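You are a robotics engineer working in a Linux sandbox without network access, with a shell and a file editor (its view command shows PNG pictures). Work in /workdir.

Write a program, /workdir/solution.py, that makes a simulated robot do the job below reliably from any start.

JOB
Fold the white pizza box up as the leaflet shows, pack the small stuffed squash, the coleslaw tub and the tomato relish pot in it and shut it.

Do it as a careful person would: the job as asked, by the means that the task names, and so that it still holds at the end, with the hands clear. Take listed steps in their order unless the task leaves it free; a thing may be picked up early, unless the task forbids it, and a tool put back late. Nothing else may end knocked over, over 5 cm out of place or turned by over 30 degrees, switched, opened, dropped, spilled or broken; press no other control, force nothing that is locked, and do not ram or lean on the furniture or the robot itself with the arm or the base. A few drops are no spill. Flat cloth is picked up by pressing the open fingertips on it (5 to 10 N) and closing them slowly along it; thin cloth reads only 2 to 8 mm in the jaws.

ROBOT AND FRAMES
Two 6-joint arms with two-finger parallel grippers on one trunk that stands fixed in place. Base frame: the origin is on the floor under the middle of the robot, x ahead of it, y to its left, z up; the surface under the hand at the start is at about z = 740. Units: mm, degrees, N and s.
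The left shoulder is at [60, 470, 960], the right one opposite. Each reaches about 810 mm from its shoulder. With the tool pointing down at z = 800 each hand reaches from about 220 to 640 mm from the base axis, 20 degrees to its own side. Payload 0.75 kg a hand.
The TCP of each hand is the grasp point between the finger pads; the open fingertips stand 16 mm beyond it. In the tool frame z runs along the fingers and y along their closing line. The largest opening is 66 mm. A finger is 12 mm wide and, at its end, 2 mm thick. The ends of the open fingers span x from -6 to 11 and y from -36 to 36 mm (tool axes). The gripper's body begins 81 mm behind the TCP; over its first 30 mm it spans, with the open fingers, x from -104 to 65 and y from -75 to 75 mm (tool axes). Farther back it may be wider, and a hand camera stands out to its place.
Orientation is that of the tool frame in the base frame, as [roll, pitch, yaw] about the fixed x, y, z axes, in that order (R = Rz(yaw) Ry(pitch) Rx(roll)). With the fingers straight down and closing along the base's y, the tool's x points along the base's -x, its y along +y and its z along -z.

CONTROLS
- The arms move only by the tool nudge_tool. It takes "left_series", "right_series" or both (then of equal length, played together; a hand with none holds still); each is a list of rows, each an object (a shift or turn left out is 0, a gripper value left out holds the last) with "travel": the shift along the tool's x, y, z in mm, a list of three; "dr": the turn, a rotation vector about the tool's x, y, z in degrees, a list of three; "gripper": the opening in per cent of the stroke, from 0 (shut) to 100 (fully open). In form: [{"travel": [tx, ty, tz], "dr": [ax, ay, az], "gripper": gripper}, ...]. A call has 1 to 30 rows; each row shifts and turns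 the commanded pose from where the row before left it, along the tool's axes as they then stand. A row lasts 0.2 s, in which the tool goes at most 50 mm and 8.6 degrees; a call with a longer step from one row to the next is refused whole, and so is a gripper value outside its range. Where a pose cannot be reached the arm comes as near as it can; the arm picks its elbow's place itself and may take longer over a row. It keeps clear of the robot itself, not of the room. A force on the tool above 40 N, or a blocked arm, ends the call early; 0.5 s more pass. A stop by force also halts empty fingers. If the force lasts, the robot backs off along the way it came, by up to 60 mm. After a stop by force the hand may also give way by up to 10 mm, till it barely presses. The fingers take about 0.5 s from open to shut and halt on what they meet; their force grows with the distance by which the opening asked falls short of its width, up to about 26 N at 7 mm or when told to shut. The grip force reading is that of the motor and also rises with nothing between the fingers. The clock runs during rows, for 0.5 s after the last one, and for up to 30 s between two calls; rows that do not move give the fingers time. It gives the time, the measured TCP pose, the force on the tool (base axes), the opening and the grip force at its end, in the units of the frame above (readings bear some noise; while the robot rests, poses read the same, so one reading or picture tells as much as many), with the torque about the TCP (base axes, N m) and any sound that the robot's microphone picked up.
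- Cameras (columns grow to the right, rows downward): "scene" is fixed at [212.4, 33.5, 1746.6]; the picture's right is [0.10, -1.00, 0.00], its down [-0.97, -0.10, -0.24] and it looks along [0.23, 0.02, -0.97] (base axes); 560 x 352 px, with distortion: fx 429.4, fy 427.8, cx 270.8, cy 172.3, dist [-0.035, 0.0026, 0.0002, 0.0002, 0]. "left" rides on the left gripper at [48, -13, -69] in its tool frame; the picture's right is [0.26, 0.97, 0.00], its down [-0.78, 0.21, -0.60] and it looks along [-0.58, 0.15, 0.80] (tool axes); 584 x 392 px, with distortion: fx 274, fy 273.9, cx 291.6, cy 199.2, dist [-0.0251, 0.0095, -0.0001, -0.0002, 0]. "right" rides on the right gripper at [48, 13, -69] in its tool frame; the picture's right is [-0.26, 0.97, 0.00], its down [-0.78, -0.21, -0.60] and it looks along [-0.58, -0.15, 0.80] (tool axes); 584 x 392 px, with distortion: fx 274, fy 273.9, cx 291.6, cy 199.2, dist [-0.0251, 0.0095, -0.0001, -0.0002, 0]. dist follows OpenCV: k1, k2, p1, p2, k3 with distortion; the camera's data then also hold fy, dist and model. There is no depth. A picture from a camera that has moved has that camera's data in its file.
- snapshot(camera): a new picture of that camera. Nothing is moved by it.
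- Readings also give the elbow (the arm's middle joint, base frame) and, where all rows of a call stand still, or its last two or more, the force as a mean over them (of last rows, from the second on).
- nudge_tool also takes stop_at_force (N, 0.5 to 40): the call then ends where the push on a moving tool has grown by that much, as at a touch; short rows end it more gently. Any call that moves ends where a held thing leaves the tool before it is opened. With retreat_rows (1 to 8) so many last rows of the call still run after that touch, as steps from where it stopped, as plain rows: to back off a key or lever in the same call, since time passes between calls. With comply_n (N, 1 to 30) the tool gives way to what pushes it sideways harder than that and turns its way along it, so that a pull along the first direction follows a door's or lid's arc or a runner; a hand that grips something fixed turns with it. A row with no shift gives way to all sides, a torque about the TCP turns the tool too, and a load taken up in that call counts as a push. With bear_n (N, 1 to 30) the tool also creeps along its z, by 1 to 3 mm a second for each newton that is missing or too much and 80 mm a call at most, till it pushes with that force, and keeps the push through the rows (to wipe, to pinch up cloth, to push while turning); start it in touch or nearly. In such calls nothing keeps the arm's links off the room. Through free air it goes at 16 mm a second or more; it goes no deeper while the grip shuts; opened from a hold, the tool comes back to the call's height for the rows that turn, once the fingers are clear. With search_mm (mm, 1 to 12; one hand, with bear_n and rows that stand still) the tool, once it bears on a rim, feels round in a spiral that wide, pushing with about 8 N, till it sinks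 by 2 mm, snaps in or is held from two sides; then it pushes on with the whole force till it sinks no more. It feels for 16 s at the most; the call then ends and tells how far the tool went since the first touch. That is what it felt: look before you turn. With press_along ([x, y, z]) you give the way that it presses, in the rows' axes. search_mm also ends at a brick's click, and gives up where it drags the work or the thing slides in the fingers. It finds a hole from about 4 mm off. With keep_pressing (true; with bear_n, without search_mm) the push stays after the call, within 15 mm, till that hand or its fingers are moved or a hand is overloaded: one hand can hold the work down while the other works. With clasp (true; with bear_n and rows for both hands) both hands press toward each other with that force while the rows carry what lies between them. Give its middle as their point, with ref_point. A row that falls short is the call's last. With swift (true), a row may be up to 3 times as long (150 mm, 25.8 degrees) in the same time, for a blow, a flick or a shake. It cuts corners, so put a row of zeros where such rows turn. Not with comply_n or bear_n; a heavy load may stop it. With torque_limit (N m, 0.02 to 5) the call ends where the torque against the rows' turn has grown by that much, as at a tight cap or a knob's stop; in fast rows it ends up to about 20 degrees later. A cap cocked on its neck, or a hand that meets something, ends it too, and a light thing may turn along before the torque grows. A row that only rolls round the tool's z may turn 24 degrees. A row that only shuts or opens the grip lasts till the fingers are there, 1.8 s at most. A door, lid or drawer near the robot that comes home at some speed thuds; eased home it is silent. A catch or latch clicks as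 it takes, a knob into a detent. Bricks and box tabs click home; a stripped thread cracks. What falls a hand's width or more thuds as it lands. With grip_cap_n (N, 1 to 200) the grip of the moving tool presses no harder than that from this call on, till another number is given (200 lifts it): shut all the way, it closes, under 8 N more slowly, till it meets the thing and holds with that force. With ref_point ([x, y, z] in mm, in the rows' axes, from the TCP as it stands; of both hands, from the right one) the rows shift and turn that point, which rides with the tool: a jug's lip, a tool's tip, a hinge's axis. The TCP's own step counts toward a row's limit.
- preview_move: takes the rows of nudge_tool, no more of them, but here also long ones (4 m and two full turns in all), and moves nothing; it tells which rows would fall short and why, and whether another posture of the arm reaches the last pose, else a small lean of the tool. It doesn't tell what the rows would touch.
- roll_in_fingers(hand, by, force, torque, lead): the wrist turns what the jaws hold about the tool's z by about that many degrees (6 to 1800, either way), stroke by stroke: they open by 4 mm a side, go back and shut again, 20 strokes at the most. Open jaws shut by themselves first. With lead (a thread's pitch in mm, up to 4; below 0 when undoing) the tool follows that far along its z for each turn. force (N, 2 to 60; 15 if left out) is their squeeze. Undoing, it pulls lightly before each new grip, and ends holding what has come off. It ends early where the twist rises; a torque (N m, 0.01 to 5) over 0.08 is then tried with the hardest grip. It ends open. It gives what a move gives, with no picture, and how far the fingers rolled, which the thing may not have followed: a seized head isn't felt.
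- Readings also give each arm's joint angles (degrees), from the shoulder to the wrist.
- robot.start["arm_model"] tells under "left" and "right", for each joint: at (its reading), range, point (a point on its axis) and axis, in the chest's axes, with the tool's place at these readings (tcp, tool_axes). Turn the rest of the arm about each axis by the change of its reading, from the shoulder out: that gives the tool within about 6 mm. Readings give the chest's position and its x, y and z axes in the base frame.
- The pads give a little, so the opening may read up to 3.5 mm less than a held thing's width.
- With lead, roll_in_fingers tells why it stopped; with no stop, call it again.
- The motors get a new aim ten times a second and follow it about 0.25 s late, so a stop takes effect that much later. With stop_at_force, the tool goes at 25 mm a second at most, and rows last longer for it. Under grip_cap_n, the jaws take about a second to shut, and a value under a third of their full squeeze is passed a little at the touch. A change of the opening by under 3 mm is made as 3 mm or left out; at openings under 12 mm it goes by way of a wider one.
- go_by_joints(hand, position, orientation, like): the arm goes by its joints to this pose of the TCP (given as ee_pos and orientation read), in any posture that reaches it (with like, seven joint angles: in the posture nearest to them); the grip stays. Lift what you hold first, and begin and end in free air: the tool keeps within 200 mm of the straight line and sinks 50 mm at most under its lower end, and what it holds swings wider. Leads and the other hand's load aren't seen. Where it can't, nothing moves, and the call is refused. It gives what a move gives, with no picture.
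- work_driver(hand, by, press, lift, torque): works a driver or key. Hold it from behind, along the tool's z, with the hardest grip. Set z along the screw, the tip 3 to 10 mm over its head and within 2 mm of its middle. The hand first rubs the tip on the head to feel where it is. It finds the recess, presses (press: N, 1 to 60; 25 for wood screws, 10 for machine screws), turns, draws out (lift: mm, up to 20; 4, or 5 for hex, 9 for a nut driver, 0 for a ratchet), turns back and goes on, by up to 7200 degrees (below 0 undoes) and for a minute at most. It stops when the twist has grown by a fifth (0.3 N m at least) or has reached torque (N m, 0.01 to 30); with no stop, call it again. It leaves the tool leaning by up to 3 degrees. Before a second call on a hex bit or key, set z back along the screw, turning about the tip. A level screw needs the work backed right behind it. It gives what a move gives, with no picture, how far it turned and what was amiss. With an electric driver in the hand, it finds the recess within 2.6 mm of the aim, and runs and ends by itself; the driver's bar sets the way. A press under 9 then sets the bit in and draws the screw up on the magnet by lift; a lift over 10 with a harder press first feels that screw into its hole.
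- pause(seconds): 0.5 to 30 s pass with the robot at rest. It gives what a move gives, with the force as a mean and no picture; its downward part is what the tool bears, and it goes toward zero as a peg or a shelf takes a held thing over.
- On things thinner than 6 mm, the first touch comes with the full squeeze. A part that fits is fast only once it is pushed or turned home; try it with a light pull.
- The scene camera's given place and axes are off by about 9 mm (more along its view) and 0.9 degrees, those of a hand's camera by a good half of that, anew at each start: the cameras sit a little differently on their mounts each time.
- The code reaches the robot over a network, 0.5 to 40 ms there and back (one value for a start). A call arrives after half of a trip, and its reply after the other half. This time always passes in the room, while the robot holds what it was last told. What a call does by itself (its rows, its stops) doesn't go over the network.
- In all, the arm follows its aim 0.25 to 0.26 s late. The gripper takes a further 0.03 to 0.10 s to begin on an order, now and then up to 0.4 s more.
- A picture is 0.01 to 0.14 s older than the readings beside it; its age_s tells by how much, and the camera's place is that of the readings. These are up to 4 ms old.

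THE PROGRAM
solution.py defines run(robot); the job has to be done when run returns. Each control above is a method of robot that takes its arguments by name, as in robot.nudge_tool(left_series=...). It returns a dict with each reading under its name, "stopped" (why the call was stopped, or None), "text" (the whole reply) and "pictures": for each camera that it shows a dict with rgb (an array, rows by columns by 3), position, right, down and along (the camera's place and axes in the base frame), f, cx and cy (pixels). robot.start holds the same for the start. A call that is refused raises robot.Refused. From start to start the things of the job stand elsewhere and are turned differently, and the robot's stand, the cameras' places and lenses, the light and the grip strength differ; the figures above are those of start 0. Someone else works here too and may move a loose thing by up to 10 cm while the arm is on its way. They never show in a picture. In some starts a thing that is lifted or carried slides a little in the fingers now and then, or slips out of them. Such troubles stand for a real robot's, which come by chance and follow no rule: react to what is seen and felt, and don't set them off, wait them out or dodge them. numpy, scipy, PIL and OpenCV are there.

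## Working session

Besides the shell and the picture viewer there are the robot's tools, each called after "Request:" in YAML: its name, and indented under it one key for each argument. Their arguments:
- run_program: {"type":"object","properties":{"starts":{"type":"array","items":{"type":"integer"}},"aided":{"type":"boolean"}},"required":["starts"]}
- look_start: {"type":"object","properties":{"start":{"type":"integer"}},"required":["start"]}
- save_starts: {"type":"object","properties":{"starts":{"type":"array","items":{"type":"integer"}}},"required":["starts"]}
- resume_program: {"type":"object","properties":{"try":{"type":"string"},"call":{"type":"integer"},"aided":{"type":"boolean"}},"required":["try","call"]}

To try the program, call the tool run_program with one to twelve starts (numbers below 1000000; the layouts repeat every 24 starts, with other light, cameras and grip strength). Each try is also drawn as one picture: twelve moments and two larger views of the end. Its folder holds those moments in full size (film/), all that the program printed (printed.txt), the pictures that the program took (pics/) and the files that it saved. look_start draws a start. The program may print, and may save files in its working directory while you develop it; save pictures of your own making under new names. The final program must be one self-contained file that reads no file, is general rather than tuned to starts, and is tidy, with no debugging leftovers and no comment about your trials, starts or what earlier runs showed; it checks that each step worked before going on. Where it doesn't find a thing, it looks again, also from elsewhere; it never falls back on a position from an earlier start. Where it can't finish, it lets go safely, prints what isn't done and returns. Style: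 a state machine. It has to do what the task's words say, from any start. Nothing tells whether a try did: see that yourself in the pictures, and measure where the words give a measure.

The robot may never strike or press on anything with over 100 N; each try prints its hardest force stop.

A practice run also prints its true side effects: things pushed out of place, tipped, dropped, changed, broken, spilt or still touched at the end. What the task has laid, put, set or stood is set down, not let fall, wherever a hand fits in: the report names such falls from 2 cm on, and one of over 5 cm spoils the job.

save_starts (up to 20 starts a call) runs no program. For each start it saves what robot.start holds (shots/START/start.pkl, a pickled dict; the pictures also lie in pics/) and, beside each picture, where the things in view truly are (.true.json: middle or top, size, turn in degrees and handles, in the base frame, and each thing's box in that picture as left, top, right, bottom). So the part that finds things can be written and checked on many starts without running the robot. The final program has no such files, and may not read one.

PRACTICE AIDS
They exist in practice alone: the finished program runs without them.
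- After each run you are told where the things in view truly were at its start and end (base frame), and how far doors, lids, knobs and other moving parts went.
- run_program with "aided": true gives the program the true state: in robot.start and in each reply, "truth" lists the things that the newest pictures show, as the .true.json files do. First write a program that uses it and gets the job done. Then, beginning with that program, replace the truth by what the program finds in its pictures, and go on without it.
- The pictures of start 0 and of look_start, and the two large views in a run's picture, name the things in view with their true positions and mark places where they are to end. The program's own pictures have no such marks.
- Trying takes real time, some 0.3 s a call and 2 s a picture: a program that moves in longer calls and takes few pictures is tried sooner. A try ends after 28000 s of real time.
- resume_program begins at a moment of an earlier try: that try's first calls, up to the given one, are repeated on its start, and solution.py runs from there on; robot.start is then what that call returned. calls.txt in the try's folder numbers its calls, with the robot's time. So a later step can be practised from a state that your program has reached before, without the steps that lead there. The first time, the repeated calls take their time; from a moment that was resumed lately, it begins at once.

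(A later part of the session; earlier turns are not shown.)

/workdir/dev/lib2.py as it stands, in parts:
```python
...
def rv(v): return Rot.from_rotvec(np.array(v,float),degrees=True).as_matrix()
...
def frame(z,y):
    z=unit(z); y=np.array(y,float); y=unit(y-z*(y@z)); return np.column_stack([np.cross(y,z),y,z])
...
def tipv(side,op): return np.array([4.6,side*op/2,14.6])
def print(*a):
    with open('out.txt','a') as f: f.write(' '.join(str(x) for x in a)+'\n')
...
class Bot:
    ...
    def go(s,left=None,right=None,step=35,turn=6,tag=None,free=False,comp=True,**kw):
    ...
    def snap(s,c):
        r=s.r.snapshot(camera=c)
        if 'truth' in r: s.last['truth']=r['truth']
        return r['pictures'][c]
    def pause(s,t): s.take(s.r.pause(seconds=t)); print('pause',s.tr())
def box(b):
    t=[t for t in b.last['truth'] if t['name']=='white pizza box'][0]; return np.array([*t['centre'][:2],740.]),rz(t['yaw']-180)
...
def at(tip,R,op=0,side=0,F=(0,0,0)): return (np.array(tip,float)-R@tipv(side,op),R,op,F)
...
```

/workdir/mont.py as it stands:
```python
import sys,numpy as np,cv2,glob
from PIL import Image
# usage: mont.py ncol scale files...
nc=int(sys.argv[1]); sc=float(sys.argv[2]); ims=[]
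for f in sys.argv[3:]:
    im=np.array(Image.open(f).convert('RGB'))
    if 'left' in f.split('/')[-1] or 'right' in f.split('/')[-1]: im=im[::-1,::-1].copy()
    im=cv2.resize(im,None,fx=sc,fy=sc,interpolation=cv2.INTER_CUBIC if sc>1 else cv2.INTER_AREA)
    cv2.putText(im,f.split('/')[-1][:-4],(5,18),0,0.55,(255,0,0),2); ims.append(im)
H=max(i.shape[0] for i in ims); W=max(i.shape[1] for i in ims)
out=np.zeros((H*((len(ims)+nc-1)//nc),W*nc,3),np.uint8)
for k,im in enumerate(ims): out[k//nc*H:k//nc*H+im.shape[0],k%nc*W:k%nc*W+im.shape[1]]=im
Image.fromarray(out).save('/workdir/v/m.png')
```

```bash
cd /workdir; ls; ls dev; cat dev/lib2.py
```

```text
dev
last.sh
mont.py
pics
runs
shots
solution.py
src
start0
v
e1.py
e10.py
e11.py
e12.py
e2.py
e3.py
e4.py
e5.py
e6.py
e7.py
e8.py
e9.py
fing.py
fing2.py
flat.py
flatfit.pkl
fr.py
ik.py
kin.py
lag.py
lib0.py
lib1.py
lib2.py
rect.py
refine.py
stiff.py
import numpy as np, cv2, json, pickle
from scipy.spatial.transform import Rotation as Rot
np.set_printoptions(precision=1,suppress=True,linewidth=200)
def rpy(o): return Rot.from_euler('xyz',o,degrees=True).as_matrix()
def rv(v): return Rot.from_rotvec(np.array(v,float),degrees=True).as_matrix()
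def rvec(R): return Rot.from_matrix(R).as_rotvec(degrees=True)
def unit(v): v=np.array(v,float); return v/np.linalg.norm(v)
def rx(a): a=np.radians(a); c,s=np.cos(a),np.sin(a); return np.array([[1,0,0],[0,c,-s],[0,s,c]])
def ry(a): a=np.radians(a); c,s=np.cos(a),np.sin(a); return np.array([[c,0,s],[0,1,0],[-s,0,c]])
def rz(a): a=np.radians(a); c,s=np.cos(a),np.sin(a); return np.array([[c,-s,0],[s,c,0],[0,0,1]])
def frame(z,y):
    z=unit(z); y=np.array(y,float); y=unit(y-z*(y@z)); return np.column_stack([np.cross(y,z),y,z])
DOWN=frame([0,0,-1],[0,1,0])
def tipv(side,op): return np.array([4.6,side*op/2,14.6])
def print(*a):
    with open('out.txt','a') as f: f.write(' '.join(str(x) for x in a)+'\n')
L1,L2,L3,OFF=305.94,300.,200.,11.31
LO=np.array([-175,-104,2,-175,-105,-175.]); HI=np.array([175,70,178,175,126,175.])
PLAY=np.array([.14,.66,.4,.1,.2,.15])
def fk(h,q):
    s=1 if h=='right' else -1
    W=rz(s*q[0]); e=np.array([60,-470*s,960.])+W@ry(q[1]+OFF)@[0,0,L1]; F=W@ry(q[1]+q[2]); R=F@rz(s*q[3])@ry(q[4])@rz(s*q[5])
    return e+F@[0,0,L2]+L3*R[:,2],R
def ik(h,p,R):
    s=1 if h=='right' else -1
    w=p-L3*R[:,2]-[60,-470*s,960.]
    a=np.degrees(np.arctan2(w[1],w[0])); r=np.hypot(w[0],w[1]); d=np.linalg.norm(w)
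    c=np.clip((d*d-L1*L1-L2*L2)/(2*L1*L2),-1,1); el=np.degrees(np.arccos(c))
    up=np.degrees(np.arctan2(r,w[2])-np.arctan2(L2*np.sqrt(1-c*c),L1+L2*c))
    M=(rz(a)@ry(up+el)).T@R
    return np.array([s*a,up-OFF,el+OFF,s*np.degrees(np.arctan2(M[1,2],M[0,2])),np.degrees(np.arccos(np.clip(M[2,2],-1,1))),s*np.degrees(np.arctan2(M[2,1],-M[2,0]))])
SOFT=np.array([.8,.17,.3,.6,.25,1.5])
def jac(h,q):
    p,R=fk(h,q); J=[]
    for j in range(6):
        p2,R2=fk(h,q+np.eye(6)[j]*.01); J.append(np.r_[(p2-p)/1000,np.radians(rvec(R2@R.T))]/np.radians(.01))
    return np.array(J).T
class Abort(Exception): pass
class Arm:
    def __init__(s,h,rd):
        s.h=h; s.dp=np.zeros(3); s.dR=np.eye(3); s.play=np.zeros(6); s.bias=np.zeros(6); s.read(rd); s.sync()
    def read(s,rd):
        s.rp=np.array(rd[s.h+'_ee_pos']); s.rR=rpy(rd[s.h+'_orientation']); s.op=rd[s.h+'_opening']; s.F=np.array(rd[s.h+'_contact_force']); s.gf=rd[s.h+'_gripper_force']; s.q=ik(s.h,s.rp,s.rR)
    def sync(s): s.sent=(s.rp,s.rR); s.goal=s.pose(); s.qd=s.q; s.play=s.play*0; s.push=np.zeros(3)
    def pose(s): return s.rp+s.dp,s.dR@s.rR
    def joints(s,p,R): return ik(s.h,p-s.dp,s.dR.T@R)
    def tip(s,side=0): p,R=s.pose(); return p+R@tipv(side,s.op)
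    def rows(s,wps,step,turn,comp):
        p,R=s.goal; sp,sR=s.sent; qd=s.qd; play=s.play; f=s.push; out=[]
        for w in wps:
            P=p if w[0] is None else np.array(w[0],float); Q=R if len(w)<2 or w[1] is None else w[1]; g=w[2] if len(w)>2 else None
            d=rvec(R.T@Q); n=max(1,int(np.ceil(max(np.linalg.norm(P-p)/step,np.linalg.norm(d)/turn,np.linalg.norm(w[3]-f)/6 if len(w)>3 else 0)))); dp=(P-p)/n
            df=(np.array(w[3],float)-f)/n if len(w)>3 else 0*f
            for i in range(n):
                R=R@rv(d/n); p=p+dp; q=s.joints(p,R)
                if np.any(q<LO+1) or np.any(q>HI-1) or q[2]<25 or q[4]<8: print('LIMIT',s.h,q,p); raise Abort
                f=f+df
                if f.any(): q=q+SOFT*(jac(s.h,q)[:3].T@f)
                if comp: play=np.clip(play+2*(q-qd),-PLAY,PLAY)
                qd=q; cp,cR=fk(s.h,q+play+s.bias)
                row={'travel':(sR.T@(cp-sp)).tolist(),'dr':rvec(sR.T@cR).tolist()}; sp,sR=cp,cR
                if g is not None: row['gripper']=float(np.clip(g/.66,0,100))
                out.append((row,(p,R),(sp,sR),qd,play,f))
        return out
class Bot:
    def __init__(s,robot):
        s.log=[]; s.r=robot; s.last=robot.start; s.arms={h:Arm(h,s.last) for h in('left','right')}; s.L=s.arms['left']; s.R=s.arms['right']
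        s.R.dp=np.array([.4,.6,-1.3]); s.R.dR=rv([1.1,.44,-2.36]); s.L.dp=np.array([0,0,-7.6]); s.R.sync(); s.L.sync()
    def take(s,rd):
        s.last=rd
        for a in s.arms.values(): a.read(rd)
        return rd
    def go(s,left=None,right=None,step=35,turn=6,tag=None,free=False,comp=True,**kw):
        ser={h:s.arms[h].rows(w,step,turn,comp) for h,w in(('left',left),('right',right)) if w}
        n=max(len(v) for v in ser.values())
        for h,v in ser.items():
            while len(v)<n: v.append(({'travel':[0,0,0]},*v[-1][1:]))
        for i in range(0,n,30):
            s.take(s.r.nudge_tool(**{h+'_series':[x[0] for x in v[i:i+30]] for h,v in ser.items()},**kw))
            for h,v in ser.items(): a=s.arms[h]; a.goal,a.sent,a.qd,a.play,a.push=v[min(i+29,n-1)][1:]
            if s.last['stopped'] or 'out of reach' in s.last['text']:
                print('STOP',s.last['stopped'],[l for l in s.last['text'].split('\n') if 'reach' in l])
                if 'stop_at_force' not in kw: raise Abort
                for h in ser: s.arms[h].sync()
                break
        extra=[l for l in s.last['text'].split('\n') if not l.startswith(('left_','right_','chest','time','truth','stops so')) and 'joints allow' not in l]
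        if extra and tag is None: print(*extra)
        for h in ser:
            a=s.arms[h]
            s.log.append((h,tag,ik(h,*a.sent),a.q,a.F,s.last[h+'_moment'],a.play,a.bias)); pickle.dump(s.log,open('log.pkl','wb'))
            if free: a.bias=a.bias+(a.qd-a.q)
            if tag is not None: print(tag,h[0],'e',a.pose()[0]-a.goal[0],'tips',*([a.tip(1),a.tip(-1)] if a.op>3 else [a.tip()]),'F',a.F,'op',a.op,a.gf,s.tr(),*extra)
        return s.last
    def tr(s):
        T={t['name'][16:]:t for t in s.last.get('truth',[]) if t['name'].startswith('white')}
        return ' '.join([f"{n}={T[n]['now']:.0f}" for n in T if abs(T[n].get('now',0))>=1]+([f"box{T['']['centre']},{T['']['yaw']},{T['']['tilt']}"] if '' in T else []))
    def snap(s,c):
        r=s.r.snapshot(camera=c)
        if 'truth' in r: s.last['truth']=r['truth']
        return r['pictures'][c]
    def pause(s,t): s.take(s.r.pause(seconds=t)); print('pause',s.tr())
def box(b):
    t=[t for t in b.last['truth'] if t['name']=='white pizza box'][0]; return np.array([*t['centre'][:2],740.]),rz(t['yaw']-180)
def lean(d,t):
    d=unit([d[0],d[1],0]); t=np.radians(t); return frame(d*np.sin(t)+[0,0,-np.cos(t)],np.cross([0,0,1],d))
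def at(tip,R,op=0,side=0,F=(0,0,0)): return (np.array(tip,float)-R@tipv(side,op),R,op,F)
def run(robot):
    try: main(Bot(robot))
    except Abort: pass
def angle(b,n): return [t['now'] for t in b.last['truth'] if t['name']=='white pizza box '+n][0]
```

```bash
cd /workdir; cat dev/e12.py; echo ------; cat dev/e10.py; cat last.sh; ls start0 start0/pics; ls shots/12 shots/12/pics
```

```text
Z=np.array([0,0,1.])
def main(b):
    b.snap('scene'); d=48.6
    C,B=box(b); out=B@[-1,0,0]; ax=np.cross(out,Z); cr=C+B@[-101.5,0,1.4]; R=frame(-Z,out)
    def E(ph,r=d): t=np.radians(ph); return cr+r*(out*np.cos(t)+Z*np.sin(t))
    def P(ph,op,r=20): Q=rv(ax*(ph-90))@R; return (E(ph,r)-Q@tipv(0,0),Q,op)
    b.go(right=[P(65,66),P(65,0),P(65,0),P(65,0),P(80,0)],tag='pinch')
    cr=cr+[-60,-20,0]
    b.go(right=[P(80,0)]+[P(x,0) for x in range(84,121,6)],step=20,tag='to120')
    b.pause(20)
    b.go(right=[P(x,0) for x in range(114,64,-6)]+[P(65,40),P(65,40)],tag='open')
    b.go(right=[P(65,0),P(65,0)]+[P(x,0) for x in range(69,136,6)],tag='to135')
    b.go(right=[P(x,0) for x in range(129,68,-6)]+[P(70,40),P(70,40),P(70,40,100)],tag='open',free=True)
    C,B=box(b); out=B@[-1,0,0]; ax=np.cross(out,Z); cr=C+B@[-101.5,0,1.4]; a=angle(b,'right side')
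    Q=rv(ax*35)@frame(-Z,out); L=12; loc=np.array([4.6,-(2.08+.434*L),14.6-L])
    def W(ph,V,up=0):
        t=np.radians(ph); H=min(.45*V,max(0,(8*(ph-a)+V*d*np.cos(t))/(d*max(np.sin(t),.3))))
        return (E(ph)+Z*(1+up)-Q@loc,Q,0,-Z*V-out*H)
    b.go(right=[W(a,0,50),W(a,0,8)],free=True,tag='over')
    b.go(right=[W(a,0),W(a,12)],step=3,tag='load')
    for ph in (80,100,120,140,160,175):
        b.go(right=[W(x,12+(ph>130)*4) for x in np.linspace(max(a,ph-20),ph,4)[1:]],step=4,tag='roll%d'%ph)
    b.go(right=[W(180,24)],step=4,tag='flat'); b.snap('scene')
    b.go(right=[W(x,8) for x in (160,140,120)]+[W(100,3),W(90,0,5),W(80,0,30)],step=8,tag='back')
    b.pause(10)
------
Z=np.array([0,0,1.])
def main(b):
    b.snap('scene')
    b.go(left=[(b.L.goal[0]+[0,0,60],None),([330,150,900],DOWN)],right=[(b.R.goal[0]+[-10,0,50],None)],tag='up',free=True)
    b.go(right=[(b.R.goal[0]+[0,0,-5],None)],free=True)
    C,B=box(b); out=B@[-1,0,0]; ax=np.cross(out,Z); cr=C+B@[-101.5,0,1.4]; a=angle(b,'right side'); d=48.6
    R0=frame(-Z,out)   # finger +1 is the outer one
    def E(ph,r=d): t=np.radians(ph); return cr+r*(out*np.cos(t)+Z*np.sin(t))
    tilt=22; R=rv(-ax*tilt)@R0; dep=(E(a)[2]-744)/R[2,2]*-1
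    print('depth',dep)
    def W(ph,w,op,gap=0):
        return (E(ph)+R@[0,gap,dep]-R@tipv(1,w),R,op)
    b.go(right=[(W(a,45,45,8)[0]+Z*40,R,45),W(a,45,45,8)],free=True,tag='over')
    def wid(ph): m=np.radians(90-tilt-ph); return dep*np.tan(m)+2.8/np.cos(m)
    b.go(right=[W(a,45,45,0),W(a,wid(a),0),(None,None,0),(None,None,0),(None,None,0)],step=3,grip_cap_n=14,tag='shut')
    for ph in [30,45,60,90-tilt]:
        b.go(right=[W(ph,wid(ph),0)],step=3,tag='pinch%d'%ph)
    R=R0
    for top in [90,105,120,135]:
        if top>90:
            C,B=box(b); out=B@[-1,0,0]; ax=np.cross(out,Z); cr=C+B@[-101.5,0,1.4]; R=frame(-Z,out); a=max(65,angle(b,'right side')); r=20
        else: a=90-tilt; r=d-dep
        def P(ph,op): Q=rv(ax*(ph-90))@R; return (E(ph,r)-Q@tipv(0,0),Q,op)
        b.go(right=([P(a,66),P(a,0),P(a,0),P(a,0)] if top>90 else [])+[P(x,0) for x in np.arange(a,top,6)]+[P(top,0)],tag='to%d'%top,grip_cap_n=200)
        if top==135: b.snap('scene')
        b.go(right=[P(x,0) for x in np.arange(top,top-30,-6)]+[P(top-30,66),P(65,66)],tag='open')
        b.go(right=[(b.R.goal[0]+out*15,None)],tag='free')
    b.snap('scene'); b.pause(10)
#!/bin/bash
# show out.txt of last run and montage of its pictures
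cd /workdir; d=$(ls -d runs/* | tail -1); echo $d; cat $d/out.txt; python3 mont.py ${1:-3} ${2:-0.8} $(ls $d/pics/*.png | grep -v '/000_')
start0:
pics

start0/pics:
000_left.json
000_left.png
000_right.json
000_right.png
000_scene.json
000_scene.png
shots/12:
pics
start.pkl

shots/12/pics:
000_left.json
000_left.png
000_left.true.json
000_right.json
000_right.png
000_right.true.json
000_scene.json
000_scene.png
000_scene.true.json
```

View /workdir/start0/pics/000_scene.png

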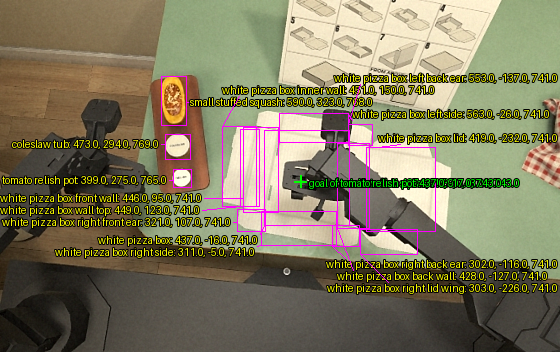

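```bash
cd /workdir; ls v src pics runs; cat shots/12/pics/000_scene.true.json | python3 -c "
import json,sys
d=json.load(sys.stdin)
for t in (d if isinstance(d,list) else d.get('things',d)): print(t)
"; cat dev/flat.py; cat dev/fing2.py
```

```text
pics:

runs:
003_start22
004_start12
005_start12
006_start12
007_start12
008_start12
009_start12
010_start12
011_start12
012_start12
013_start12
014_start12
015_start12
016_start12
017_start12
018_start12
019_start12
020_start12
021_start12
022_start12

src:

v:
m.png
m0.png
m1.png
{'name': 'white pizza box', 'centre': [422.0, -164.0, 741.0], 'size': [203.0, 173.0, 3.0], 'yaw': -180.0, 'tilt': 0, 'foot_top_z': [740.0, 743.0], 'box': [252, 146, 316, 214]}
{'name': 'small stuffed squash', 'centre': [593.0, 152.0, 768.0], 'size': [56.0, 125.0, 37.0], 'yaw': -86.0, 'tilt': 0, 'foot_top_z': [750.0, 787.0], 'box': [164, 108, 184, 148]}
{'name': 'white pizza box inside', 'top': [422.0, -165.0, 743.0], 'size': [176.0, 136.0], 'yaw': -180.0}
{'name': 'coleslaw tub', 'centre': [473.0, 145.0, 769.0], 'size': [56.0, 56.0, 38.0], 'yaw': -86.0, 'tilt': 0, 'foot_top_z': [750.0, 788.0], 'box': [168, 155, 187, 175]}
{'name': 'tomato relish pot', 'centre': [396.0, 140.0, 765.0], 'size': [42.0, 42.0, 30.0], 'yaw': -86.0, 'tilt': 0, 'foot_top_z': [750.0, 780.0], 'box': [173, 183, 188, 198]}
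{'name': 'cherry cheese board', 'centre': [518.0, 147.0, 745.0], 'size': [120.0, 300.0, 10.0], 'yaw': -86.0, 'tilt': 0, 'foot_top_z': [740.0, 750.0], 'box': [154, 107, 203, 204]}
{'name': 'white pizza box right side', 'centre': [296.0, -164.0, 741.0], 'moves': 'turns', 'axis': [0.0, 1.0, 0.0], 'pivot': [320.0, -164.0, 741.0], 'now': -0.0, 'shut_open': [90.0, 0.0], 'box': [258, 209, 317, 230]}
{'name': 'white pizza box back wall', 'centre': [422.0, -275.0, 741.0], 'moves': 'turns', 'axis': [-1.0, 0.0, 0.0], 'pivot': [422.0, -250.0, 741.0], 'now': -0.0, 'shut_open': [90.0, 0.0], 'box': [314, 142, 333, 209]}
{'name': 'white pizza box front wall', 'centre': [422.0, -53.0, 741.0], 'moves': 'turns', 'axis': [1.0, 0.0, 0.0], 'pivot': [422.0, -77.0, 741.0], 'now': -0.0, 'shut_open': [90.0, 0.0], 'box': [236, 147, 257, 215]}
{'name': 'white pizza box right back ear', 'centre': [296.0, -275.0, 741.0], 'handles': [[300.0, -296.0, 741.0]], 'moves': 'turns', 'axis': [-1.0, 0.0, 0.0], 'pivot': [295.0, -247.0, 741.0], 'now': 0.0, 'shut_open': [90.0, 0.0], 'box': [316, 208, 336, 225]}
{'name': 'white pizza box right front ear', 'centre': [296.0, -52.0, 741.0], 'handles': [[300.0, -29.0, 741.0]], 'moves': 'turns', 'axis': [1.0, 0.0, 0.0], 'pivot': [295.0, -81.0, 741.0], 'now': -0.0, 'shut_open': [90.0, 0.0], 'box': [239, 214, 260, 230]}
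{'name': 'white pizza box wall top', 'centre': [421.0, -25.0, 741.0], 'moves': 'turns', 'axis': [1.0, 0.0, 0.0], 'pivot': [421.0, -28.0, 741.0], 'now': -0.0, 'shut_open': [90.0, 0.0], 'box': [234, 150, 240, 214]}
{'name': 'white pizza box left side', 'centre': [548.0, -163.0, 741.0], 'moves': 'turns', 'axis': [0.0, -1.0, 0.0], 'pivot': [523.0, -164.0, 741.0], 'now': 0.0, 'shut_open': [90.0, 0.0], 'box': [252, 129, 289, 147]}
{'name': 'white pizza box inner wall', 'centre': [421.0, 3.0, 741.0], 'handles': [[421.0, 19.0, 741.0]], 'moves': 'turns', 'axis': [1.0, 0.0, 0.0], 'pivot': [421.0, -21.0, 741.0], 'now': -0.0, 'shut_open': [90.0, 0.0], 'box': [218, 150, 239, 214]}
{'name': 'white pizza box left back ear', 'centre': [548.0, -274.0, 741.0], 'handles': [[538.0, -295.0, 741.0]], 'moves': 'turns', 'axis': [-1.0, 0.0, 0.0], 'pivot': [549.0, -247.0, 741.0], 'now': 0.0, 'shut_open': [90.0, 0.0], 'box': [310, 128, 327, 141]}
{'name': 'white pizza box left front ear', 'centre': [548.0, -51.0, 741.0], 'handles': [[538.0, -28.0, 741.0]], 'moves': 'turns', 'axis': [1.0, 0.0, 0.0], 'pivot': [548.0, -80.0, 741.0], 'now': -0.0, 'shut_open': [90.0, 0.0], 'box': [233, 133, 254, 148]}
import numpy as np,cv2,pickle,json
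from scipy.spatial.transform import Rotation as Rot
from scipy.optimize import least_squares
def rpy(o): return Rot.from_euler('xyz',o,degrees=True).as_matrix()
def pix(pic,X):
    x=X[...,0]/X[...,2]; y=X[...,1]/X[...,2]; k1,k2,p1,p2,k3=pic['dist']; r2=x*x+y*y; s=1+k1*r2+k2*r2*r2
    return np.stack([pic['f']*(x*s+2*p1*x*y+p2*(r2+2*x*x))+pic['cx'],pic['fy']*(y*s+p1*(r2+2*y*y)+2*p2*x*y)+pic['cy']],-1)
# half outline, counter-clockwise seen from above (card on the left)
H=[(0,-339),(81,-339),(91,-298.7),(97.3,-298.7),(97.3,-292),(137.5,-276),(137.5,-185),(128,-168),(117,-154),(107,-145),(97.3,-140.5),(97.3,-135.6),(101.5,-135.6),(101.5,-84),(104.5,-84),(104.5,-138.4),(139.5,-138.4),(149,-118),(149,-83.3),(150.6,-83.3),(150.6,83.3),(149,83.3),(149,121.5),(138,141.7),(103.5,141.7),(103.5,84),(101.5,84),(101.5,135.6),(98,135.6),(96,188.5),(73,188.5),(73,190.8),(39,190.8),(39,188.5),(0,188.5)]
H=np.array(H,float)
SL=np.array([(38,77.5),(38,81.5),(74,81.5),(74,77.5),(38,77.5)],float)
def segs():
    out=[]
    for P in (H,SL):
        for a,b in zip(P[:-1],P[1:]): out.append((a,b))
    return out
def samples(step=5):
    P=[];N=[];I=[];T=[]
    for k,(a,b) in enumerate(segs()):
        L=np.linalg.norm(b-a)
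        if L<9: continue
        n=max(1,int((L-4)/step)); d=(b-a)/L; nn=np.array([d[1],-d[0]])
        for t in np.linspace(3,L-3,n):
            for s in(1,-1):
                p=a+d*t; P.append([s*p[0],p[1],2.8]); N.append([s*nn[0],nn[1],0]); I.append(k); T.append(t/L)
    return np.array(P),np.array(N),np.array(I),np.array(T)
P0,N0,I0,T0=samples()
NARROW=np.isin(I0,[12,14,24,26])|(I0>=len(H)-1)
def measure(pic,R,t,w,sel):
    rgb=pic['rgb'].astype(np.float32)
    X=P0@R.T+t; ok=(X[:,2]>30)&(np.abs(X[:,0]/X[:,2])<1.2)&(np.abs(X[:,1]/X[:,2])<.85)&sel
    u=pix(pic,X); tan=np.cross([0,0,1],N0); d=pix(pic,(P0+tan)@R.T+t)-u; d/=np.linalg.norm(d,axis=1)[:,None]; n=np.c_[d[:,1],-d[:,0]]
    n*=np.sign(np.sum((pix(pic,(P0+N0)@R.T+t)-u)*n,1))[:,None]
    s=np.arange(-w-2,w+2.01,.5); acc=0
    for k in(-1,0,1):
        m=(u[:,None]+s[None,:,None]*n[:,None]+k*d[:,None]).astype(np.float32)
        acc=acc+cv2.remap(rgb,m[...,0],m[...,1],cv2.INTER_LINEAR)/3
    r=acc[...,0]; g=(r[:,:-4]-r[:,4:])[:,2:-2] if False else r[:,2:-6]-r[:,6:-2]
    ss=s[4:-4]; dark=cv2.erode(acc.max(2),np.ones((1,11),np.uint8))[:,4:-4]<65
    g=np.where(dark&~NARROW[:,None],0,g); g=np.where(r[:,:-8]<80,0,g)
    j=np.clip(g.argmax(1),1,len(ss)-2); ar=np.arange(len(j)); a,b,c=g[ar,j-1],g[ar,j],g[ar,j+1]
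    off=ss[j]+.5*np.clip(.5*(a-c)/np.minimum(a-2*b+c,-1e-6),-1,1)
    ok&=(b>12)&(b>=a)&(b>=c)&(a>0)&(c>0)
    return ok,u+off[:,None]*n,n
def fit(pic,R,t):
    for w,sc in[(25,6),(25,3),(12,2),(6,1),(3,.5),(2,.4)]:
        ok,m,n=measure(pic,R,t,w,~NARROW if w>3 else np.ones(len(P0),bool))
        def res(x):
            Q=Rot.from_rotvec(x[:3]).as_matrix()
            return np.r_[np.sum((pix(pic,(P0[ok]@R.T+t)@Q.T+x[3:])-m[ok])*n[ok],1),x[:3]*3,x[3:]*.01]
        s=least_squares(res,np.zeros(6),loss='cauchy',f_scale=sc,x_scale=[.01]*3+[1]*3,max_nfev=15)
        Q=Rot.from_rotvec(s.x[:3]).as_matrix(); R=Q@R; t=Q@t+s.x[3:]
    return R,t,ok,m,n,s.fun[:-6]
def prior(pic,c,yaw):
    C=np.array([pic['right'],pic['down'],pic['along']]); U,_,V=np.linalg.svd(C); C=U@V
    return C@rpy([0,0,yaw]),C@(np.array([c[0],c[1],740])-pic['position']),C
if __name__=='__main__':
    np.set_printoptions(precision=1,suppress=True,linewidth=200)
    items=[(l[2],(422,-164),0.2,l[1],l[0]) for l in pickle.load(open('runs/005_start12/log.pkl','rb'))[:15]]
    for i in range(24):
        s=pickle.load(open(f'shots/{i}/start.pkl','rb')); b=json.load(open(f'shots/{i}/pics/000_scene.true.json'))['things'][0]
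        items.append((s['pictures']['right'],b['centre'],b['yaw']-180,s,'right'))
    out=[]
    for pic,c,yaw,rd,h in items:
        R0,t0,C=prior(pic,c,yaw); R,t,ok,m,n,r=fit(pic,R0,t0)
        B=rpy([0,0,yaw]); Ct=R@B.T; pos=np.array([c[0],c[1],740])-Ct.T@t
        dR=Ct.T@C; tcp=np.array(rd[h+'_ee_pos']); tt=pos+dR@(tcp-pic['position'])
        print(ok.sum(),'med %.2f'%np.median(np.abs(r)),'inl %.2f'%np.mean(np.abs(r)<1),'rot',Rot.from_matrix(dR).as_rotvec(degrees=True),'tcp',tt-tcp,np.array(rd[h+'_joint angles']))
        out.append((pic,R,t,ok,m,n,r))
    pickle.dump(out,open('dev/flatfit.pkl','wb'))
from fing import *
def nominal(h):
    s=1 if h=='right' else -1
    C=np.array([[-.2588*s,.9659,0],[-.776,-.208*s,-.596],[-.576,-.154*s,.803]]); U,_,V=np.linalg.svd(C); return U@V,np.array([48,13.*s,-69])
def model(g,h=33):
    xa,xb,z0,a,ay,b,by,yb=g; P=[];D=[];N=[]
    for s in(1,-1):
        for t in np.linspace(3,35,9):
            P.append([xa-a*t,s*(h+ay*t),z0-t]);D.append([-a,s*ay,-1]);N.append([-1,0,0])
            P.append([xb+b*t,s*(h+yb+by*t),z0-t]);D.append([b,s*by,-1]);N.append([1,0,0])
        for t in np.linspace(.2,.7,5):
            P.append([xa+(xb-xa)*t,s*h,z0]);D.append([1,0,0]);N.append([0,0,1])
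    return np.array(P),np.array(D),np.array(N,float)
def pr(pic,h,x,P):
    C,c=nominal(h); return pix(pic,(P-c-x[:3])@(Rot.from_rotvec(np.radians(x[3:])).as_matrix()@C).T)
def meas(pic,h,x,g,w,half=33):
    P,D,N=model(g,half); u=pr(pic,h,x,P); d=pr(pic,h,x,P+D*.1)-u; d/=np.linalg.norm(d,axis=1)[:,None]; n=np.c_[d[:,1],-d[:,0]]
    n*=np.sign(np.sum((pr(pic,h,x,P+N*.1)-u)*n,1))[:,None]
    s=np.arange(-w-2,w+2.01,.5); m=(u[:,None]+s[None,:,None]*n[:,None]).astype(np.float32)
    r=cv2.remap(cv2.GaussianBlur(pic['rgb'][...,1].astype(np.float32),(0,0),.7),m[...,0],m[...,1],cv2.INTER_LINEAR)
    gr=(r[:,6:-2]-r[:,2:-6])*(r[:,:-8]<75); ss=s[4:-4]
    j=np.clip(gr.argmax(1),1,len(ss)-2); ar=np.arange(len(j)); a,b,c=gr[ar,j-1],gr[ar,j],gr[ar,j+1]
    off=ss[j]+.5*np.clip(.5*(a-c)/np.minimum(a-2*b+c,-1e-6),-1,1)
    return b>20,u+off[:,None]*n,n
g=np.array([1.7,11.5,16,.35,.06,.15,.3,1.])
items=[]
for i in range(24):
    s=pickle.load(open(f'../shots/{i}/start.pkl','rb')); items.append([s['pictures']['right'],'right',np.zeros(6)])
def resid(pic,h,x,g,M): return (np.sum((pr(pic,h,x,model(g)[0])-M[1])*M[2],1)*M[0])
for w,sc in[(45,10),(30,5),(10,2),(4,.5),(3,.3)]:
    Ms=[]
    for it in items:
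        for k in range(2):
            M=meas(*it,g,w); it[2]=least_squares(lambda x:np.r_[resid(it[0],it[1],x,g,M),x[:3]*.1,x[3:]*2],it[2],loss='cauchy',f_scale=sc).x
        Ms.append(M)
    if w>10: continue
    def res(v):
        X=v[8:].reshape(-1,6)
        return np.concatenate([np.r_[resid(it[0],it[1],x,v[:8],M),x[:3]*.1,x[3:]*2] for it,x,M in zip(items,X,Ms)]+[X.mean(0)*[.5,.5,.5,8,8,8]])
    s=least_squares(res,np.r_[g,np.concatenate([it[2] for it in items])],loss="soft_l1",f_scale=1,max_nfev=60,x_scale="jac")
    g=s.x[:8]
    for it,x in zip(items,s.x[8:].reshape(-1,6)): it[2]=x
    print(np.round(g,3).tolist(),np.median(np.abs(s.fun)))
for it,M in zip(items[:13],Ms): print(it[2],M[0].sum(),np.abs(resid(it[0],it[1],it[2],g,M)).mean().round(2))
X=np.array([it[2] for it in items]); print(X.mean(0),X.std(0))
pic=pickle.load(open('../runs/005_start12/log.pkl','rb'))[-1][2]; x=items[12][2]
M=meas(pic,'right',x,g,8,16.55); print(np.sum((pr(pic,'right',x,model(g,16.55)[0])-M[1])*M[2],1)*M[0])
```

```bash
cd /workdir; cat > dev/e13.py <<'EOF'
Z=np.array([0,0,1.])
def main(b):
    b.snap('scene'); d=48.6
    C,B=box(b); out=B@[-1,0,0]; ax=np.cross(out,Z); cr=C+B@[-101.5,0,1.4]; R=frame(-Z,out)
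    def E(ph,r=d): t=np.radians(ph); return cr+r*(out*np.cos(t)+Z*np.sin(t))
    def P(ph,op,r=20,F=(0,0,0)): Q=rv(ax*(ph-90))@R; return (E(ph,r)-Q@tipv(0,0),Q,op,F)
    b.go(right=[P(65,66),P(65,0),P(65,0),P(65,0),P(80,0)],tag='pinch')
    cr=cr+[-60,-20,0]
    b.go(right=[P(80,0)]+[P(x,0) for x in range(84,121,6)],step=20,tag='to120')
    b.pause(30); b.pause(30)
    b.go(right=[P(x,0) for x in range(114,70,-6)]+[P(72,40),P(72,40),P(72,40)],tag='open')
    r=24
    b.go(right=[P(72,40,r),P(72,0,r),P(72,0,r),P(72,0,r)]+[P(x,0,r) for x in range(75,136,6)],tag='to135')
    def W(ph,tau,w,V):
        t=np.radians(ph); Q=rv(ax*tau)@R; n=out*np.sin(t)-Z*np.cos(t)
        return at(E(ph,r)+1.4*n,Q,w,1,-Z*V-out*.3*V*np.sin(t)/.707)
    b.go(right=[P(135,0,r,-Z*20-out*6)],tag='load')
    b.go(right=[W(135,45,14,20),W(135,40,18,20),W(135,30,24,20)],tag='half')
    b.go(right=[W(135,15,32,20),W(135,0,36,20)],tag='vert')
    for ph,V in((150,21),(165,22),(178,24)):
        b.go(right=[W(ph,0,36,V)],step=3,tag='p%d'%ph)
    b.go(right=[W(160,0,36,15),W(140,0,36,12),W(120,0,40,6),W(100,0,44,0),W(90,0,44,0)],step=5,tag='back')
    b.go(right=[(b.R.goal[0]+out*12+Z*5,None),(b.R.goal[0]+out*12+Z*50,None)],tag='free',free=True)
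    b.pause(5); b.snap('scene')
EOF
cat dev/lib2.py dev/e13.py > solution.py
```

```text
(no output)
```

Request:
resume_program:
  try: "runs/020_start12"
  call: 63
  aided: true

```text
start 12: the program ran to its end; ended at 214 s after 17 calls; force stops 0; side effects: none; picture: runs/023_start12/film.png
truly, at the start (base frame, mm): white pizza box middle [422.0, -164.0, 741.0], turned -180.0 degrees; small stuffed squash middle [593.0, 152.0, 768.0], turned -86.0 degrees; white pizza box inside top [422.0, -165.0, 743.0], turned -180.0 degrees; coleslaw tub middle [473.0, 145.0, 769.0], turned -86.0 degrees; tomato relish pot middle [396.0, 140.0, 765.0], turned -86.0 degrees; cherry cheese board middle [518.0, 147.0, 745.0], turned -86.0 degrees; white pizza box right side middle [296.0, -164.0, 741.0], turned to -0.0 degrees (shut 90.0, open 0.0); white pizza box back wall middle [422.0, -275.0, 741.0], turned to -0.0 degrees (shut 90.0, open 0.0); white pizza box front wall middle [422.0, -53.0, 741.0], turned to -0.0 degrees (shut 90.0, open 0.0); white pizza box right back ear middle [296.0, -275.0, 741.0], turned to 0.0 degrees (shut 90.0, open 0.0); white pizza box right front ear middle [296.0, -52.0, 741.0], turned to -0.0 degrees (shut 90.0, open 0.0); white pizza box wall top middle [421.0, -25.0, 741.0], turned to -0.0 degrees (shut 90.0, open 0.0); white pizza box left side middle [548.0, -163.0, 741.0], turned to 0.0 degrees (shut 90.0, open 0.0); white pizza box inner wall middle [421.0, 3.0, 741.0], turned to -0.0 degrees (shut 90.0, open 0.0); white pizza box left back ear middle [548.0, -274.0, 741.0], turned to 0.0 degrees (shut 90.0, open 0.0); white pizza box left front ear middle [548.0, -51.0, 741.0], turned to -0.0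 degrees (shut 90.0, open 0.0)
truly, at the end (base frame, mm): white pizza box middle [482.0, -161.0, 741.0], turned 178.0 degrees; small stuffed squash middle [593.0, 152.0, 768.0], turned -86.0 degrees; white pizza box inside top [482.0, -163.0, 743.0], turned 178.0 degrees; coleslaw tub middle [473.0, 145.0, 769.0], turned -86.0 degrees; tomato relish pot middle [396.0, 140.0, 765.0], turned -86.0 degrees; white pizza box right side middle [375.0, -158.0, 765.0], turned to 75.6 degrees (shut 90.0, open 0.0); white pizza box right front ear middle [378.0, -45.0, 765.0], turned to -1.1 degrees (shut 90.0, open 0.0); white pizza box front wall middle [486.0, -50.0, 742.0], turned to 0.1 degrees (shut 90.0, open 0.0); white pizza box back wall middle [478.0, -273.0, 742.0], turned to 0.0 degrees (shut 90.0, open 0.0); white pizza box wall top middle [487.0, -22.0, 742.0], turned to -0.0 degrees (shut 90.0, open 0.0); white pizza box inner wall middle [488.0, 5.0, 742.0], turned to -0.0 degrees (shut 90.0, open 0.0); white pizza box right lid wing middle [358.0, -378.0, 742.0], turned to 0.3 degrees (shut 90.0, open 0.0); cherry cheese board middle [518.0, 147.0, 745.0], turned -86.0 degrees; white pizza box left side middle [608.0, -166.0, 742.0], turned to 0.9 degrees (shut 90.0, open 0.0); white pizza box lid middle [475.0, -378.0, 742.0], turned to -0.1 degrees (shut 90.0, open 0.0); white pizza box left front ear middle [612.0, -53.0, 742.0], turned to 0.7 degrees (shut 90.0, open 0.0)
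truly, parts that move: white pizza box right side turns from 90 (shut) to 0 (open) degrees: -0 at the start, -0 to 135.8 on the way, 75.6 at the end; white pizza box back wall turns from 90 (shut) to 0 (open) degrees: -0 at the start, -1.2 to 0.1 on the way, 0 at the end; white pizza box front wall turns from 90 (shut) to 0 (open) degrees: -0 at the start, -0 to 0.8 on the way, 0.1 at the end; white pizza box right back ear turns from 90 (shut) to 0 (open) degrees: 0 at the start, -1.2 to 0.2 on the way, -1.2 at the end; white pizza box right front ear turns from 90 (shut) to 0 (open) degrees: -0 at the start, -1.5 to -0 on the way, -1.1 at the end; white pizza box wall top turns from 90 (shut) to 0 (open) degrees: -0 at the start, -0 to -0 on the way, -0 at the end; white pizza box left side turns from 90 (shut) to 0 (open) degrees: 0 at the start, 0 to 1 on the way, 0.9 at the end; white pizza box inner wall turns from 90 (shut) to 0 (open) degrees: -0 at the start, -0 to -0 on the way, -0 at the end
```

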